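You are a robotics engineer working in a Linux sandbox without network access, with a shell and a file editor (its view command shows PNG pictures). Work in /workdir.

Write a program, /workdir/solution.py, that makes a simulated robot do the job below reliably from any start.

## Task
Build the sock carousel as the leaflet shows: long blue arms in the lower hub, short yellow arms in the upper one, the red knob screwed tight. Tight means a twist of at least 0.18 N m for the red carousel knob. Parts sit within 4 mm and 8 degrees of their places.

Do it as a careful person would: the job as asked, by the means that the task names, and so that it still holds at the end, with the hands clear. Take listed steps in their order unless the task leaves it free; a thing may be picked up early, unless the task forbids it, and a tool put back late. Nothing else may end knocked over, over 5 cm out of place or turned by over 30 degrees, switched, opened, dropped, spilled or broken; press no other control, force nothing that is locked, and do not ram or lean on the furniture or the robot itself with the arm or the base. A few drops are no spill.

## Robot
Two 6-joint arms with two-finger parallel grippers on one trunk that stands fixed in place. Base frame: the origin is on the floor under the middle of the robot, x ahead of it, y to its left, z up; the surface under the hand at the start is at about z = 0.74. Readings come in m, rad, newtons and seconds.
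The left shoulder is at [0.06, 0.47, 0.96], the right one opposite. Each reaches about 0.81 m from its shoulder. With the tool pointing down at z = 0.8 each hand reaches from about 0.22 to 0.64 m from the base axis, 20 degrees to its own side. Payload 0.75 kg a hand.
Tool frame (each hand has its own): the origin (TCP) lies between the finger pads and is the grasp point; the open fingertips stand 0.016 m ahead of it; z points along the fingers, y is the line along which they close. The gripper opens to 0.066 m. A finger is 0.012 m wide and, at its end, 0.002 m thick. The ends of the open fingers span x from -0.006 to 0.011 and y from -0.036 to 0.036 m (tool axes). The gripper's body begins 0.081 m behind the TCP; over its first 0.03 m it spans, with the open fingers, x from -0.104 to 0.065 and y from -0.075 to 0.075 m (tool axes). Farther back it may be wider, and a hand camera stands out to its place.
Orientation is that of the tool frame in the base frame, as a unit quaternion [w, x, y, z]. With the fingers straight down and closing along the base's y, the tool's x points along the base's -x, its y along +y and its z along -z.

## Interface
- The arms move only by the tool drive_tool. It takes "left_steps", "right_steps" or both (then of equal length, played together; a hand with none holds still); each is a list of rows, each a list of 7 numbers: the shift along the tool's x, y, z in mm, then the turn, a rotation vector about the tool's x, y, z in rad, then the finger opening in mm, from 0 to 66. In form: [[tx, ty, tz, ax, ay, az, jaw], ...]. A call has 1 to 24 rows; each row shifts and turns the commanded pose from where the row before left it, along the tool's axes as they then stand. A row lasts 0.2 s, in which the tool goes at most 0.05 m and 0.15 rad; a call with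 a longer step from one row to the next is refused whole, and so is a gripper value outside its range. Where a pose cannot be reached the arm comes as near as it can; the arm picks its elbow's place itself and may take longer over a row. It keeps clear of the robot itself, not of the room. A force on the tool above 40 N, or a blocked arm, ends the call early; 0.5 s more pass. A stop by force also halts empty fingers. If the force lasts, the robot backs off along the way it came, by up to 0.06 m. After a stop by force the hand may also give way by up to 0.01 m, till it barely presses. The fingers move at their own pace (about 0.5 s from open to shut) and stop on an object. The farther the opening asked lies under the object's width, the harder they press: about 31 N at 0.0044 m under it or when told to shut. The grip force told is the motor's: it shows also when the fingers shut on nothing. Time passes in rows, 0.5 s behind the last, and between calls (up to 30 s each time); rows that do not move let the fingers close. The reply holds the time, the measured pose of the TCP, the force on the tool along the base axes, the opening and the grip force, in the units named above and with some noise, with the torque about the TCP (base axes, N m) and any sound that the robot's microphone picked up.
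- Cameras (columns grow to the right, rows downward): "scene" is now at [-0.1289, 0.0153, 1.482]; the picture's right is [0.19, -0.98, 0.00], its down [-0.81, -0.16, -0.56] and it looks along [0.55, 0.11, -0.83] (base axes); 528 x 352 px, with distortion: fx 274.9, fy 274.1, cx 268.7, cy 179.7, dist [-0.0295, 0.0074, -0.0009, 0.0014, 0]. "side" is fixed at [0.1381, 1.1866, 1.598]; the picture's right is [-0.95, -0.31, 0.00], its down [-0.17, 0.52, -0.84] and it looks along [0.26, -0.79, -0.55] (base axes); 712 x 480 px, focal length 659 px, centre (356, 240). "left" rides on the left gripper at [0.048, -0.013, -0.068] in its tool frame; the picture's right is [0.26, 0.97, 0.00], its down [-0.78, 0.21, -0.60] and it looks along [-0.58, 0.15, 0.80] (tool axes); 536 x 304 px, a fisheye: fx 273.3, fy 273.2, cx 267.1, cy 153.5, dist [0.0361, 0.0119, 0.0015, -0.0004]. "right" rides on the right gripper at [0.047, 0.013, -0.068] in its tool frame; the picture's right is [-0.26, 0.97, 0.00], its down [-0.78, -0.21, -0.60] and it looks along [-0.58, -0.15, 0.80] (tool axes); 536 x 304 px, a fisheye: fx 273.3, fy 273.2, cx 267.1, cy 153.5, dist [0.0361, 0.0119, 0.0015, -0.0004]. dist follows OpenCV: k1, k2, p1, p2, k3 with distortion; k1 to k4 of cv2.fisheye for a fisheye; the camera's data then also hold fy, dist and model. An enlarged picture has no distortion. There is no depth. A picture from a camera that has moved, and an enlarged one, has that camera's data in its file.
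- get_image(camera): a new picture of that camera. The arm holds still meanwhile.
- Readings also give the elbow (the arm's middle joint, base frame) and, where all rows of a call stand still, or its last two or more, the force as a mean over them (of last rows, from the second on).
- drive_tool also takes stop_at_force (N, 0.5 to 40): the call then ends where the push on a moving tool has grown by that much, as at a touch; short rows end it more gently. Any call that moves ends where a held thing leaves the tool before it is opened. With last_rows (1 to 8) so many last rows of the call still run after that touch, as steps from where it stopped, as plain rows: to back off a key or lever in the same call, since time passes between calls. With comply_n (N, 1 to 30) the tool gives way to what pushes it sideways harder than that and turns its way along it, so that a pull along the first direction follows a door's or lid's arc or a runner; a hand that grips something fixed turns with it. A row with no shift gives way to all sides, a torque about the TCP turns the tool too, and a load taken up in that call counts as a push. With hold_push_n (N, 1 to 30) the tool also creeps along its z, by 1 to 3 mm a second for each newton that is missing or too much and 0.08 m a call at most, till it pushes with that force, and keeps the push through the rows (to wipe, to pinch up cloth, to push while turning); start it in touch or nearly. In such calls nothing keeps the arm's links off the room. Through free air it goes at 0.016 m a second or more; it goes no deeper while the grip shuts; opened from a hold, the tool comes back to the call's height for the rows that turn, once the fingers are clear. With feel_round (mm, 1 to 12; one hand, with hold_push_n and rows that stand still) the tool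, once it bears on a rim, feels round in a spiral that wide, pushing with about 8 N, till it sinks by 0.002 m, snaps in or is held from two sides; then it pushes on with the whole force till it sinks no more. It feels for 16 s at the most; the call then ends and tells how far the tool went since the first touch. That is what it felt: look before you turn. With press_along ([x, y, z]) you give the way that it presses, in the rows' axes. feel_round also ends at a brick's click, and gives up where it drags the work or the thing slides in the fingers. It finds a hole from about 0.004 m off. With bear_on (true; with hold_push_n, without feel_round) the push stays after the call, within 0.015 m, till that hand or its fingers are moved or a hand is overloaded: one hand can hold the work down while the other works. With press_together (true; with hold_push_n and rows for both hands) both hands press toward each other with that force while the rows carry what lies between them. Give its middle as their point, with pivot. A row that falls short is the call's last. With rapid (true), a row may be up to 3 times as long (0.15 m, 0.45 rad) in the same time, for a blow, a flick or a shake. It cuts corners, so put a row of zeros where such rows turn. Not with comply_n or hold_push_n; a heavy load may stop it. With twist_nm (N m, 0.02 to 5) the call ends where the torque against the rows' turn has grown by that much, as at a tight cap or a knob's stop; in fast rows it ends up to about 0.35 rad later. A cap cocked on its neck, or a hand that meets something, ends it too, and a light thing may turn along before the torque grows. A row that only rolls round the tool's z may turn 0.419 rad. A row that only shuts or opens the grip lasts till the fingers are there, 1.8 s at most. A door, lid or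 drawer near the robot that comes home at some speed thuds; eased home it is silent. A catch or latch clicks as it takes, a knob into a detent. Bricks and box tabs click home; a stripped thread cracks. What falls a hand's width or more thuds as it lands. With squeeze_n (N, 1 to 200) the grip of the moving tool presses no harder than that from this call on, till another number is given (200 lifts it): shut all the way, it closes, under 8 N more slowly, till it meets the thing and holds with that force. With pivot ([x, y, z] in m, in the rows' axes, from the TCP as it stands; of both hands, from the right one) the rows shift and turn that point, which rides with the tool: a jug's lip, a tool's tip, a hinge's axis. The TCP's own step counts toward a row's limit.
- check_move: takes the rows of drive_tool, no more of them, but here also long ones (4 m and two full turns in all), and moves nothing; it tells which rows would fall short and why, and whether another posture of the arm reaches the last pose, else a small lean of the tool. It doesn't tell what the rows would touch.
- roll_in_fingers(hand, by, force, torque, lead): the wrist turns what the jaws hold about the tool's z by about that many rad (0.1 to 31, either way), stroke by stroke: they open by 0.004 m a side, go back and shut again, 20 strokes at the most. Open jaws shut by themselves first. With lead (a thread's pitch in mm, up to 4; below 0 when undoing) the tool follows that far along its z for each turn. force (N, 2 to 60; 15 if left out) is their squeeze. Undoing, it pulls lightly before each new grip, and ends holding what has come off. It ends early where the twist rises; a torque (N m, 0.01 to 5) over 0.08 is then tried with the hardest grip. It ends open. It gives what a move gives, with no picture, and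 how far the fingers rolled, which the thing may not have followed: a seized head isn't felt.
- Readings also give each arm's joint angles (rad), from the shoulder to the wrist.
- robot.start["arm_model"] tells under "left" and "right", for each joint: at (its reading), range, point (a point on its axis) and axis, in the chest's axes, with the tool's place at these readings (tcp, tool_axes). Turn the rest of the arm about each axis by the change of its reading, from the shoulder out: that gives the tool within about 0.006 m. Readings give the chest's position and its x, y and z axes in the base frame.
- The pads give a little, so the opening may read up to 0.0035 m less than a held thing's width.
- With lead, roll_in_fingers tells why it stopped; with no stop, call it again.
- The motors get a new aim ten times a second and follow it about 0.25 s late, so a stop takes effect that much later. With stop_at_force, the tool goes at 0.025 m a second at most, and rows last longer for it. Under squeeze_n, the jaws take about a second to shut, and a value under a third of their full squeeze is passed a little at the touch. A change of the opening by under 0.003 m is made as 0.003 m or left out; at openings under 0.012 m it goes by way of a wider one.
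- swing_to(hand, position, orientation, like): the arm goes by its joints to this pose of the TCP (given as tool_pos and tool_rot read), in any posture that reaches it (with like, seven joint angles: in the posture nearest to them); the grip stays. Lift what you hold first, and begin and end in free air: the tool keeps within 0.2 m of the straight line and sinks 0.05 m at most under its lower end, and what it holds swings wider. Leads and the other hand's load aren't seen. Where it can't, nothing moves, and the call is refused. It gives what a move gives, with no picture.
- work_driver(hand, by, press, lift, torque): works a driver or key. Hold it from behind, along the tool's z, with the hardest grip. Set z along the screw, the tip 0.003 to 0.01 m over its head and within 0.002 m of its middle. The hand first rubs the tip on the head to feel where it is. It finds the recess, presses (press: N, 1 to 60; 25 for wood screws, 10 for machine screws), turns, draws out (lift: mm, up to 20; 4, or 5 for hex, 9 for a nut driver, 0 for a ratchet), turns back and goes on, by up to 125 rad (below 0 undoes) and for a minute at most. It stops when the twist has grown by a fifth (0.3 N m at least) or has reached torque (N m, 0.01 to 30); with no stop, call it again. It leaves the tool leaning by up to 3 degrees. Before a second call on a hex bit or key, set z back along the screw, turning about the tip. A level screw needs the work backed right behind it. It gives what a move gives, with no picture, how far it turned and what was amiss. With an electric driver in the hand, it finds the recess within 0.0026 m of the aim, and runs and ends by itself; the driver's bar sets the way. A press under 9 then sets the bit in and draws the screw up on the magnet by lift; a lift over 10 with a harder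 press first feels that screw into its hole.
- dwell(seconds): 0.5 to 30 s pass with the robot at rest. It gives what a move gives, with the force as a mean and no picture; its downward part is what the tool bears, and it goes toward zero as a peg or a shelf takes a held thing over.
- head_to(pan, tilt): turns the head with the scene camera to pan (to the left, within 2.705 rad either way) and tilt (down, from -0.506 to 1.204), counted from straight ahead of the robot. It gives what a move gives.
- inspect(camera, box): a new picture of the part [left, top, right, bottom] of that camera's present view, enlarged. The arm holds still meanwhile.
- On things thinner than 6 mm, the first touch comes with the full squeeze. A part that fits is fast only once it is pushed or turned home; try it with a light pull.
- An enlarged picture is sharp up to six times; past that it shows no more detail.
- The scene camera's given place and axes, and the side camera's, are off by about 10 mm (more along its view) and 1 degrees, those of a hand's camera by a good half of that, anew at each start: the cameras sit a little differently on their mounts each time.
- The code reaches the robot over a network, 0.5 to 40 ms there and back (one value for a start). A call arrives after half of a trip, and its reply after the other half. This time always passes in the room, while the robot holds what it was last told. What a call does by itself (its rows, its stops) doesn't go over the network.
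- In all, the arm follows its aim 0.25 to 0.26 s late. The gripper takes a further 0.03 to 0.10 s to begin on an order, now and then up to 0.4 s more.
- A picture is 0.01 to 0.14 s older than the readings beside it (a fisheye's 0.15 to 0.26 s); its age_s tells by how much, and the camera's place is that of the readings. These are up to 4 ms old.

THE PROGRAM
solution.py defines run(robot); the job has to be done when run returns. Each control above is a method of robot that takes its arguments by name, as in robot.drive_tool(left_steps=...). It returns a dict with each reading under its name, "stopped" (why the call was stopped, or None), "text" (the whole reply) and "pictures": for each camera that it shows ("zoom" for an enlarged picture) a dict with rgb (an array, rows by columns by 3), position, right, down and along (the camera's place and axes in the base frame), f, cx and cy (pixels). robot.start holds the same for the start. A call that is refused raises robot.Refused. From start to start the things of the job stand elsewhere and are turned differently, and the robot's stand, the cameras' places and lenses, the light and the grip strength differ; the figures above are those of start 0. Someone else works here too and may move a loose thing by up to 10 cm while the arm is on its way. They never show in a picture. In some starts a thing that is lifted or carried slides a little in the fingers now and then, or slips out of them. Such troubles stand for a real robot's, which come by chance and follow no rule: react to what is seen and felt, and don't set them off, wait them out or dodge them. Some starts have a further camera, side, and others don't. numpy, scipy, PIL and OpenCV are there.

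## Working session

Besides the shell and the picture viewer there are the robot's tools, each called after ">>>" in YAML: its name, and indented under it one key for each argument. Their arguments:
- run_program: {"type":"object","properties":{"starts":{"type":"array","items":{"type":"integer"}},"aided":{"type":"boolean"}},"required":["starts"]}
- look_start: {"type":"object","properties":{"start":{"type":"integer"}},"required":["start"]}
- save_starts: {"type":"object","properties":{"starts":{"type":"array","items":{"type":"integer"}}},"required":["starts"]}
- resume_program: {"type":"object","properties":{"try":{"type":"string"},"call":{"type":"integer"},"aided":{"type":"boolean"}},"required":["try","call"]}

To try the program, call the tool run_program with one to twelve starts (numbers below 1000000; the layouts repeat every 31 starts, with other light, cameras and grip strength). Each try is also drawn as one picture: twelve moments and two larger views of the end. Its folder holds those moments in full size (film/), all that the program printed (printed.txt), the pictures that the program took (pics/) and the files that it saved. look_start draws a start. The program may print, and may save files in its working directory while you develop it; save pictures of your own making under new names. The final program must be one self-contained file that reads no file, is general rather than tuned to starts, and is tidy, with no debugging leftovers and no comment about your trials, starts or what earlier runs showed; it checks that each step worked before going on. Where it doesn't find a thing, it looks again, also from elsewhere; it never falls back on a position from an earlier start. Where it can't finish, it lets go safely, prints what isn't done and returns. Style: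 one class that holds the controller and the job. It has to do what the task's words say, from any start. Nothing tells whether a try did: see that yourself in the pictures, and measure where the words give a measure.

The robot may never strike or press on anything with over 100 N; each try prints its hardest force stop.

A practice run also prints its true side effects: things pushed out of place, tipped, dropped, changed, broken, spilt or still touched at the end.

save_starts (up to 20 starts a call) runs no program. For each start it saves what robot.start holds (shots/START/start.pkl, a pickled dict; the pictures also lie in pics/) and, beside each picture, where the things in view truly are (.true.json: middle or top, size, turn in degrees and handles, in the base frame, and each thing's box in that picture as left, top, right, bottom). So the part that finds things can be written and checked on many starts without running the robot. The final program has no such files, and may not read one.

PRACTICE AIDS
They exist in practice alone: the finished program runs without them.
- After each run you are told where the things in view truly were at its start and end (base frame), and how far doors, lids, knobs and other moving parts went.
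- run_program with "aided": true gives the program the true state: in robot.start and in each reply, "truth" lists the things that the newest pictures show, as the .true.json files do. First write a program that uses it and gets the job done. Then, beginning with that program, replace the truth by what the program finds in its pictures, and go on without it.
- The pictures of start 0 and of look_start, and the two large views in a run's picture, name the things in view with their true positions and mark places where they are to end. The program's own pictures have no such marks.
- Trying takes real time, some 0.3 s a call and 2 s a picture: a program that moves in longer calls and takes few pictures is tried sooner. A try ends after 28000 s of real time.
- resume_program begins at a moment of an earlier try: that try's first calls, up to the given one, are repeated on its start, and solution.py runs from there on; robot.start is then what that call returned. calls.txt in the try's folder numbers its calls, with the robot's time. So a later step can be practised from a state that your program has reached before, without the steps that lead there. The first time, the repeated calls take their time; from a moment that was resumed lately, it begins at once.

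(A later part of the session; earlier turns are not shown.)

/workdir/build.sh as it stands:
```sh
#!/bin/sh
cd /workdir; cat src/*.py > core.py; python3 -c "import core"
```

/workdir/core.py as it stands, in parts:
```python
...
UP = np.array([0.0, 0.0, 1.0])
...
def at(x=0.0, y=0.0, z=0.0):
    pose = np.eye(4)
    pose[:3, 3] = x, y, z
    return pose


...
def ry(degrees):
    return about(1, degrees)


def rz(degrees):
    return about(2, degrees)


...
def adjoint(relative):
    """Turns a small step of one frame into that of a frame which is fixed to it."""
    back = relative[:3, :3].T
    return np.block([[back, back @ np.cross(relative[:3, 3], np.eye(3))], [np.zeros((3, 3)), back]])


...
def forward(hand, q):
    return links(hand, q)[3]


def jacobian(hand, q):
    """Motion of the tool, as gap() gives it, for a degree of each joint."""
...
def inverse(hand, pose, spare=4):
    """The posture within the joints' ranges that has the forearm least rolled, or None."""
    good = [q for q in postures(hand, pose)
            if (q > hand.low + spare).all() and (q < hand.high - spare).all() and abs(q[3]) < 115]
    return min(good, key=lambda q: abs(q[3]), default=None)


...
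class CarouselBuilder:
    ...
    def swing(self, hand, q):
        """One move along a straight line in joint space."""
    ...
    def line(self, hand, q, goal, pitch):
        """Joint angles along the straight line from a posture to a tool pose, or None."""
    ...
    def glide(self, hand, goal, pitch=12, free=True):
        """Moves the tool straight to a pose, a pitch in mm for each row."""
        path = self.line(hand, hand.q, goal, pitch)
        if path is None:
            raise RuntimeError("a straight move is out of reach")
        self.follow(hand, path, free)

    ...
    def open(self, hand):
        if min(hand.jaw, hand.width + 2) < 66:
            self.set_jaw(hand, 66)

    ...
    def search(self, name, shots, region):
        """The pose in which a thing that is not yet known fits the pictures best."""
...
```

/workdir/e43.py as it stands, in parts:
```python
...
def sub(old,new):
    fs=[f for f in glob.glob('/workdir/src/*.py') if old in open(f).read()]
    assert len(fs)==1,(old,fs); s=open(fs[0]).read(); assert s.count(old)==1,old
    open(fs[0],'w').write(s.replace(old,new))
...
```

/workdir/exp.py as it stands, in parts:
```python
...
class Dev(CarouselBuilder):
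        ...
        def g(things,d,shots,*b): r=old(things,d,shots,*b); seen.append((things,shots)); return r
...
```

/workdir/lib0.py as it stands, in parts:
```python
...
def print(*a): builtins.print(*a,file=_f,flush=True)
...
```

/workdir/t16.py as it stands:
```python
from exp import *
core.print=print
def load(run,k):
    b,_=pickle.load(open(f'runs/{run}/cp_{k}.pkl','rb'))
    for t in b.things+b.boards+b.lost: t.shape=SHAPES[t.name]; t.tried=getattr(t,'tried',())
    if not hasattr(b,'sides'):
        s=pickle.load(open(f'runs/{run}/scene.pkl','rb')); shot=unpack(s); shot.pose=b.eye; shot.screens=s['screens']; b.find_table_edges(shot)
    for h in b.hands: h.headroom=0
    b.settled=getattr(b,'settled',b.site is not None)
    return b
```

View /workdir/runs/035_start115/film.png

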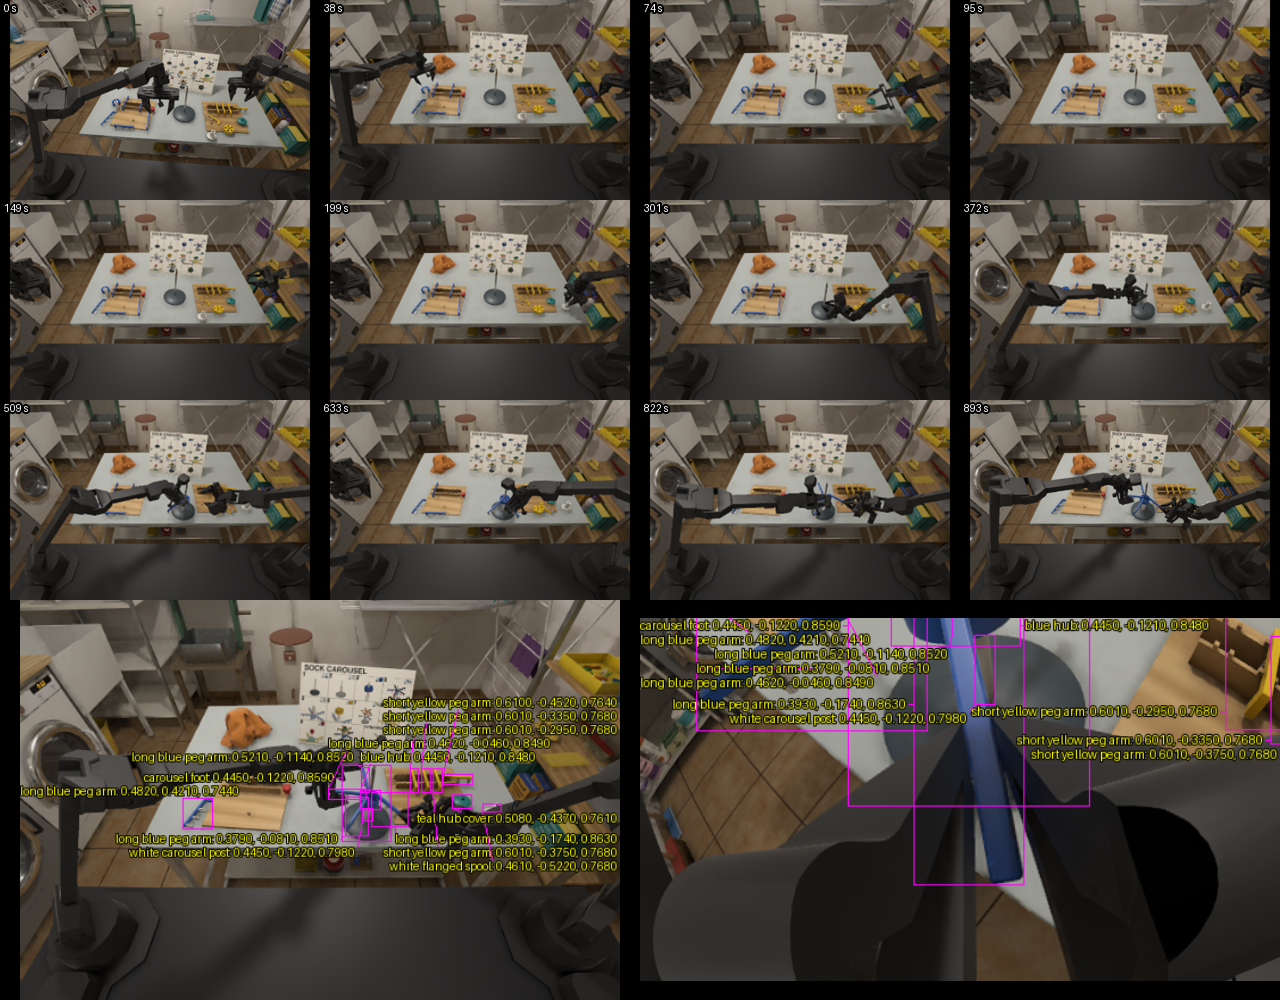

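```bash
cd /workdir; python - <<'E'
import re
s=open('core.py').read()
for name in ['lift_clear','let_go']:
    m=re.search(r'    def '+name+r'\(.*?(?=\n    def |\n    # ---|\nclass |\ndef )',s,re.S)
    print(m.group(0) if m else 'NO '+name)
E
grep -n "self.glide(" core.py; sed -n 640,666p runs/035_start115/calls.txt | tr '\n' ';'
```

```text
    def lift_clear(self, hand):
        """Lifts the held part out of the place that it was meant for."""
        below = (hand.held.task.goal() - hand.held.pose)[2, 3]
        goals = [at(z=max(below + room, 3)) @ hand.pose for room in (25, 18, 10)]
        self.glide(hand, next((goal for goal in goals if self.line(hand, hand.q, goal, 8)), goals[-1]), 8, False)

    def let_go(self, hand, spare=11):
        """Opens the hand and takes it away."""
        hand.held = None
        self.set_jaw(hand, min(66, hand.width + spare))
        self.withdraw(hand)

1669:        self.glide(hand, at(*back * 22) @ tool)
1735:        self.glide(hand, forward(hand, plan.above))
1779:        self.glide(hand, goals[int(np.argmax(rooms))])
1809:                    self.glide(hand, at(z=8) @ forward(hand, q))
1860:        self.glide(plan.hand, at(z=45) @ plan.hand.pose, free=False)
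2056:                self.glide(hand, at(z=20) @ task.goal() @ inv(hand.grip), 4)
2095:        self.glide(hand, forward(hand, q))
2113:        self.glide(hand, next((goal for goal in goals if self.line(hand, hand.q, goal, 8)), goals[-1]), 8, False)
2248:        self.glide(hand, placed(forward(hand, q), knob.pose[:3, 3] + KNOB_GRIP * UP))
2389:        self.glide(hand, at(z=4) @ goal, 6, False)
2481:        self.glide(hand, forward(hand, stroke.path[1]))
2484:        self.glide(hand, at(z=35) @ hand.pose)
2600:        self.glide(hand, forward(hand, high))
640 854.2 s dwell;641 854.2 s inspect;642 856.2 s swing_to;643 858.0 s swing_to;644 859.0 s dwell;645 859.0 s inspect;646 861.1 s drive_tool;647 863.0 s drive_tool;648 864.0 s dwell;649 864.0 s inspect;650 866.9 s swing_to;651 867.9 s dwell;652 867.9 s inspect;653 869.2 s drive_tool;654 869.9 s drive_tool;655 870.6 s drive_tool;656 871.6 s drive_tool;657 872.5 s drive_tool;658 873.5 s dwell;659 873.5 s inspect;660 874.6 s drive_tool;661 875.5 s drive_tool;662 876.5 s drive_tool;663 877.4 s drive_tool;664 878.4 s dwell;665 878.4 s inspect;666 879.4 s swing_to;
```

```bash
cd /workdir; cat > e54.py <<'E'
from e43 import sub
sub('''        self.glide(hand, next((goal for goal in goals if self.line(hand, hand.q, goal, 8)), goals[-1]), 8, False)
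''','''        for goal in goals:
            if self.line(hand, hand.q, goal, 8):
                return self.glide(hand, goal, 8, False)
        # Near a joint's limit there is no straight way up: the other joints lift the part, which tilts a little.
        effect = hand.pose[:3, :3] @ (adjoint(at(*hand.grip[:3, 3])) @ jacobian(hand, hand.q))[:3]
        free = (hand.q > hand.low + 5) & (hand.q < hand.high - 5)
        self.swing(hand, hand.q + np.linalg.pinv(effect * free, 0.05) @ (goals[1] - hand.pose)[:3, 3])
''')
E
python e54.py; ./build.sh; python - <<'E'
from t16 import *
b=load('034_start106',0); h=b.right; r=np.random.default_rng(0)
for k in range(4):
    q=inverse(h,at(380,-200,860)@rz(20*k)@ry(100+15*k)); 
    if q is None: continue
    pose=forward(h,q); g=at(0,5,70)
    effect=pose[:3,:3]@(adjoint(at(*g[:3,3]))@jacobian(h,q))[:3]; free=np.ones(6,bool); free[k+2]=k==0
    s=np.linalg.pinv(effect*free,0.05)@(25*UP); print(s.round(1),(forward(h,q+s)@g-pose@g)[:3,3].round(1))
E
awk 'length>120' core.py; cp core.py solution.py; python -c "import solution"
```

```text
[ 0.5 -2.6  0.6  0.5 -2.   0. ] [-0.4 -0.6 24.9]
[ 0.4 -3.3  1.4  0.  -1.4  0. ] [-0.4 -0.5 24.8]
[-0.  -4.1  1.4 -0.   0.   0. ] [-0.5 -0.4 24.7]
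[-0.5 -4.1  1.1 -0.2  1.1  0. ] [-0.6 -0.4 24.7]
```

>>> run_program:
  starts: [117,119,120]

```text
start 117: the program ran to its end; ended at 2373 s after 1841 calls; force stops 0; side effects: none; picture: runs/036_start117/film.png
truly, at the start (base frame, m): carousel foot middle [0.396, -0.051, 0.859], turned 82.0 degrees; blue hub middle [0.354, 0.229, 0.752], turned 71.0 degrees; long blue peg arm middle [0.381, 0.382, 0.763], turned 173.0 degrees; long blue peg arm middle [0.579, 0.405, 0.767], turned -109.0 degrees; long blue peg arm middle [0.573, 0.312, 0.768], turned -1.0 degrees; long blue peg arm middle [0.573, 0.272, 0.768], turned -1.0 degrees; long blue peg arm middle [0.572, 0.232, 0.768], turned -1.0 degrees; yellow hub middle [0.435, -0.285, 0.76], turned -90.0 degrees; short yellow peg arm middle [0.516, -0.178, 0.752], turned 72.0 degrees; short yellow peg arm middle [0.551, -0.245, 0.768], turned 0.0 degrees; short yellow peg arm middle [0.551, -0.285, 0.768], turned 0.0 degrees; short yellow peg arm middle [0.551, -0.325, 0.768], turned 0.0 degrees; short yellow peg arm middle [0.551, -0.365, 0.768], turned 0.0 degrees; white carousel post middle [0.351, 0.435, 0.777], turned 48.0 degrees; white flanged spool middle [0.383, -0.201, 0.776], turned 130.0 degrees; teal hub cover middle [0.435, -0.374, 0.761], turned -90.0 degrees
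truly, at the end (base frame, m): carousel foot middle [0.397, -0.054, 0.859], turned 72.0 degrees; blue hub middle [0.397, -0.055, 0.847], turned 37.0 degrees; long blue peg arm middle [0.46, -0.098, 0.852], turned -34.0 degrees; long blue peg arm middle [0.32, -0.056, 0.851], turned -179.0 degrees; long blue peg arm middle [0.458, -0.008, 0.853], turned 37.0 degrees; long blue peg arm middle [0.371, 0.017, 0.853], turned 109.0 degrees; long blue peg arm middle [0.375, -0.128, 0.85], turned -106.0 degrees; yellow hub middle [0.398, -0.055, 0.927], turned -108.0 degrees; short yellow peg arm middle [0.379, 0.002, 0.933], turned 108.0 degrees; short yellow peg arm middle [0.379, -0.112, 0.931], turned -108.0 degrees; short yellow peg arm middle [0.446, -0.09, 0.932], turned -36.0 degrees; short yellow peg arm middle [0.446, -0.02, 0.933], turned 36.0 degrees; short yellow peg arm middle [0.338, -0.055, 0.932], turned -180.0 degrees; white carousel post middle [0.397, -0.054, 0.798], turned 94.0 degrees; white flanged spool middle [0.398, -0.055, 0.887], turned 94.0 degrees; teal hub cover middle [0.398, -0.055, 0.952], turned 49.0 degrees
Setback: the blue arm does not go in.
Setback: the blue arm does not go in.
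Setback: the blue arm does not go in.
Setback: the blue arm was missed.
Setback: the blue arm was missed.
Setback: the blue arm was missed.
Setback: the blue arm was missed.
Setback: the blue arm was missed.
Setback: the spool is not where it was.

start 119: the program ran to its end; ended at 1686 s after 1299 calls; force stops 0; side effects: none; picture: runs/036_start119/film.png
truly, at the start (base frame, m): carousel foot middle [0.509, 0.081, 0.859], turned -122.0 degrees; blue hub middle [0.42, 0.488, 0.76], turned -62.0 degrees; long blue peg arm middle [0.357, 0.345, 0.756], turned 89.0 degrees; long blue peg arm middle [0.568, 0.415, 0.768], turned 0.0 degrees; long blue peg arm middle [0.619, 0.488, 0.764], turned 135.0 degrees; long blue peg arm middle [0.572, 0.268, 0.764], turned 0.0 degrees; long blue peg arm middle [0.568, 0.295, 0.768], turned 0.0 degrees; yellow hub middle [0.454, -0.234, 0.76], turned -26.0 degrees; short yellow peg arm middle [0.376, -0.129, 0.756], turned 58.0 degrees; short yellow peg arm middle [0.559, -0.205, 0.768], turned -11.0 degrees; short yellow peg arm middle [0.551, -0.244, 0.768], turned -11.0 degrees; short yellow peg arm middle [0.543, -0.284, 0.768], turned -11.0 degrees; short yellow peg arm middle [0.535, -0.323, 0.768], turned -11.0 degrees; white carousel post middle [0.49, 0.518, 0.777], turned 158.0 degrees; white flanged spool middle [0.454, -0.135, 0.776], turned -101.0 degrees; teal hub cover middle [0.42, -0.309, 0.761], turned -101.0 degrees
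truly, at the end (base frame, m): carousel foot middle [0.393, 0.088, 0.859], turned -121.0 degrees; blue hub middle [0.393, 0.088, 0.847], turned -165.0 degrees; long blue peg arm middle [0.351, 0.152, 0.851], turned 123.0 degrees; long blue peg arm middle [0.319, 0.068, 0.853], turned -165.0 degrees; long blue peg arm middle [0.465, 0.061, 0.851], turned -21.0 degrees; long blue peg arm middle [0.39, 0.011, 0.853], turned -93.0 degrees; long blue peg arm middle [0.441, 0.148, 0.85], turned 51.0 degrees; yellow hub middle [0.392, 0.089, 0.927], turned 126.0 degrees; short yellow peg arm middle [0.392, 0.029, 0.933], turned -90.0 degrees; short yellow peg arm middle [0.449, 0.07, 0.932], turned -18.0 degrees; short yellow peg arm middle [0.428, 0.137, 0.931], turned 54.0 degrees; short yellow peg arm middle [0.358, 0.137, 0.932], turned 126.0 degrees; short yellow peg arm middle [0.336, 0.07, 0.933], turned -162.0 degrees; white carousel post middle [0.393, 0.088, 0.798], turned 136.0 degrees; white flanged spool middle [0.392, 0.088, 0.887], turned -161.0 degrees; teal hub cover middle [0.392, 0.088, 0.952], turned -105.0 degrees

start 120: the program ran to its end; ended at 1941 s after 1506 calls; force stops 0; side effects: none; picture: runs/036_start120/film.png
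truly, at the start (base frame, m): carousel foot middle [0.564, 0.076, 0.859], turned -88.0 degrees; blue hub middle [0.574, 0.521, 0.757], turned 82.0 degrees; long blue peg arm middle [0.474, 0.529, 0.762], turned -72.0 degrees; long blue peg arm middle [0.403, 0.24, 0.756], turned -121.0 degrees; long blue peg arm middle [0.741, 0.477, 0.744], turned 104.0 degrees; long blue peg arm middle [0.631, 0.339, 0.768], turned -3.0 degrees; long blue peg arm middle [0.629, 0.299, 0.768], turned -3.0 degrees; yellow hub middle [0.485, -0.235, 0.76], turned -90.0 degrees; short yellow peg arm middle [0.615, -0.11, 0.752], turned -101.0 degrees; short yellow peg arm middle [0.601, -0.195, 0.768], turned 0.0 degrees; short yellow peg arm middle [0.601, -0.235, 0.768], turned 0.0 degrees; short yellow peg arm middle [0.425, -0.343, 0.756], turned -84.0 degrees; short yellow peg arm middle [0.601, -0.315, 0.768], turned 0.0 degrees; white carousel post middle [0.476, 0.389, 0.785], turned -42.0 degrees; white flanged spool middle [0.402, -0.207, 0.768], turned -162.0 degrees; teal hub cover middle [0.485, -0.324, 0.761], turned -90.0 degrees
truly, at the end (base frame, m): carousel foot middle [0.442, 0.122, 0.859], turned -88.0 degrees; blue hub middle [0.442, 0.123, 0.847], turned -125.0 degrees; long blue peg arm middle [0.514, 0.148, 0.851], turned 19.0 degrees; long blue peg arm middle [0.44, 0.2, 0.85], turned 91.0 degrees; long blue peg arm middle [0.398, 0.06, 0.853], turned -125.0 degrees; long blue peg arm middle [0.489, 0.062, 0.853], turned -53.0 degrees; long blue peg arm middle [0.369, 0.145, 0.851], turned 163.0 degrees; yellow hub middle [0.441, 0.122, 0.927], turned 162.0 degrees; short yellow peg arm middle [0.384, 0.14, 0.932], turned 162.0 degrees; short yellow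 peg arm middle [0.498, 0.141, 0.932], turned 18.0 degrees; short yellow peg arm middle [0.477, 0.075, 0.933], turned -54.0 degrees; short yellow peg arm middle [0.406, 0.074, 0.933], turned -126.0 degrees; short yellow peg arm middle [0.44, 0.182, 0.932], turned 90.0 degrees; white carousel post middle [0.442, 0.122, 0.798], turned -91.0 degrees; white flanged spool middle [0.442, 0.122, 0.887], turned -151.0 degrees; teal hub cover middle [0.441, 0.122, 0.952], turned -56.0 degrees
Setback: the blue arm does not go in.
```

```bash
cd /workdir; cmp solution.py runs/036_start120/solution.py && echo same; python - <<'E'
import cv2,numpy as np,glob
rs=sorted(glob.glob('runs/035_*'))+sorted(glob.glob('runs/036_*')); ims=[]
for r in rs:
    z=sorted(glob.glob(r+'/pics/*_zoom.png'),key=lambda f:int(f.split('/')[-1].split('_')[0]))[-1]
    im=cv2.imread(r+'/film.png')[600:1000,0:640]; a=cv2.resize(im[110:290,220:480],(320,222)); b=cv2.resize(cv2.imread(z),(320,222))
    cv2.putText(a,r[-3:],(5,20),0,0.7,(255,255,255),2); ims.append(np.vstack([a,b]))
    print(r,[l.strip()[:150] for l in open(r+'/calls.txt') if 'roll_in' in l][-1:])
cv2.imwrite('v/a.png',np.vstack([np.hstack(ims[:5]),np.hstack(ims[5:10])]))
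E
grep -n "def tighten_knob" -A32 solution.py
```

```text
same
runs/035_start109 []
runs/035_start110 []
runs/035_start111 []
runs/035_start112 []
runs/035_start114 []
runs/035_start115 []
runs/035_start116 []
runs/036_start117 []
runs/036_start119 []
runs/036_start120 []
2303:    def tighten_knob(self):
2304-        """Turns the knob by small steps up to its twist, pushing so hard that the foot does not turn along."""
2305-        knob = self.thing("knob")
2306-        hand = self.over_knob(knob)
2307-        for push in 16, 23, 30:
2308-            self.grip_knob(hand, knob, -STROKE / 2)
2309-            twists = [0, 0]
2310-            while len(twists) < 22 and np.mean(twists[-2:]) < TWIST and not self.roll(hand, 4, push):
2311-                twists.append(abs(self.reply[hand.name + "_wrist_torque"][2]))
2312-            if np.mean(twists[-2:]) >= TWIST:
2313-                return self.leave_knob(hand, knob)
2314-        raise RuntimeError("the knob does not get tight")
2315-
2316-    # ------------------------------------------------------------------------ the foot
2317-
2318-    def choose_site(self):
2319-        """The best place to which the foot can slide: one hand has to reach its top from straight above."""
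2320-        here = self.foot.pose[:3, 3]
2321-        sites = np.vstack([here, block(self.front[0] + np.arange(60, 200, 7), np.arange(-240, 241, 8), (here[2],))])
2322-        ways = np.linspace(here, sites, 12)[..., :2]
2323-
2324-        def room(*things):
2325-            return cKDTree(np.vstack([carry(thing.pose, thing.shape.points)[:, :2] for thing in things])).query(ways)[0]
2326-
2327-        near, far = np.sort([norm((sites - hand.shoulder)[:, :2], axis=1) for hand in self.hands], axis=0)
2328-        boards, moved = room(*self.boards), norm(sites - here, axis=1)
2329-        costs = (5 * np.maximum(near - 520, 0) + np.maximum(far - 600, 0) / 3 + moved / 20 + 15 * (moved > 0)
2330-                 + 2 * np.maximum(self.front[0] + 80 - sites[:, 0], 0)
2331-                 + 1000 * (boards.min(0) < min(84, boards[0, 0] - 1)))
2332-        for part in self.loose(self.left) + self.loose(self.right):
2333-            apart = room(part)
2334-            costs += 8 * (apart.min(0) < 90) + 8 * (apart[-1] < 160)
2335-        return sites[np.argmin(costs)]
```

View /workdir/v/a.png

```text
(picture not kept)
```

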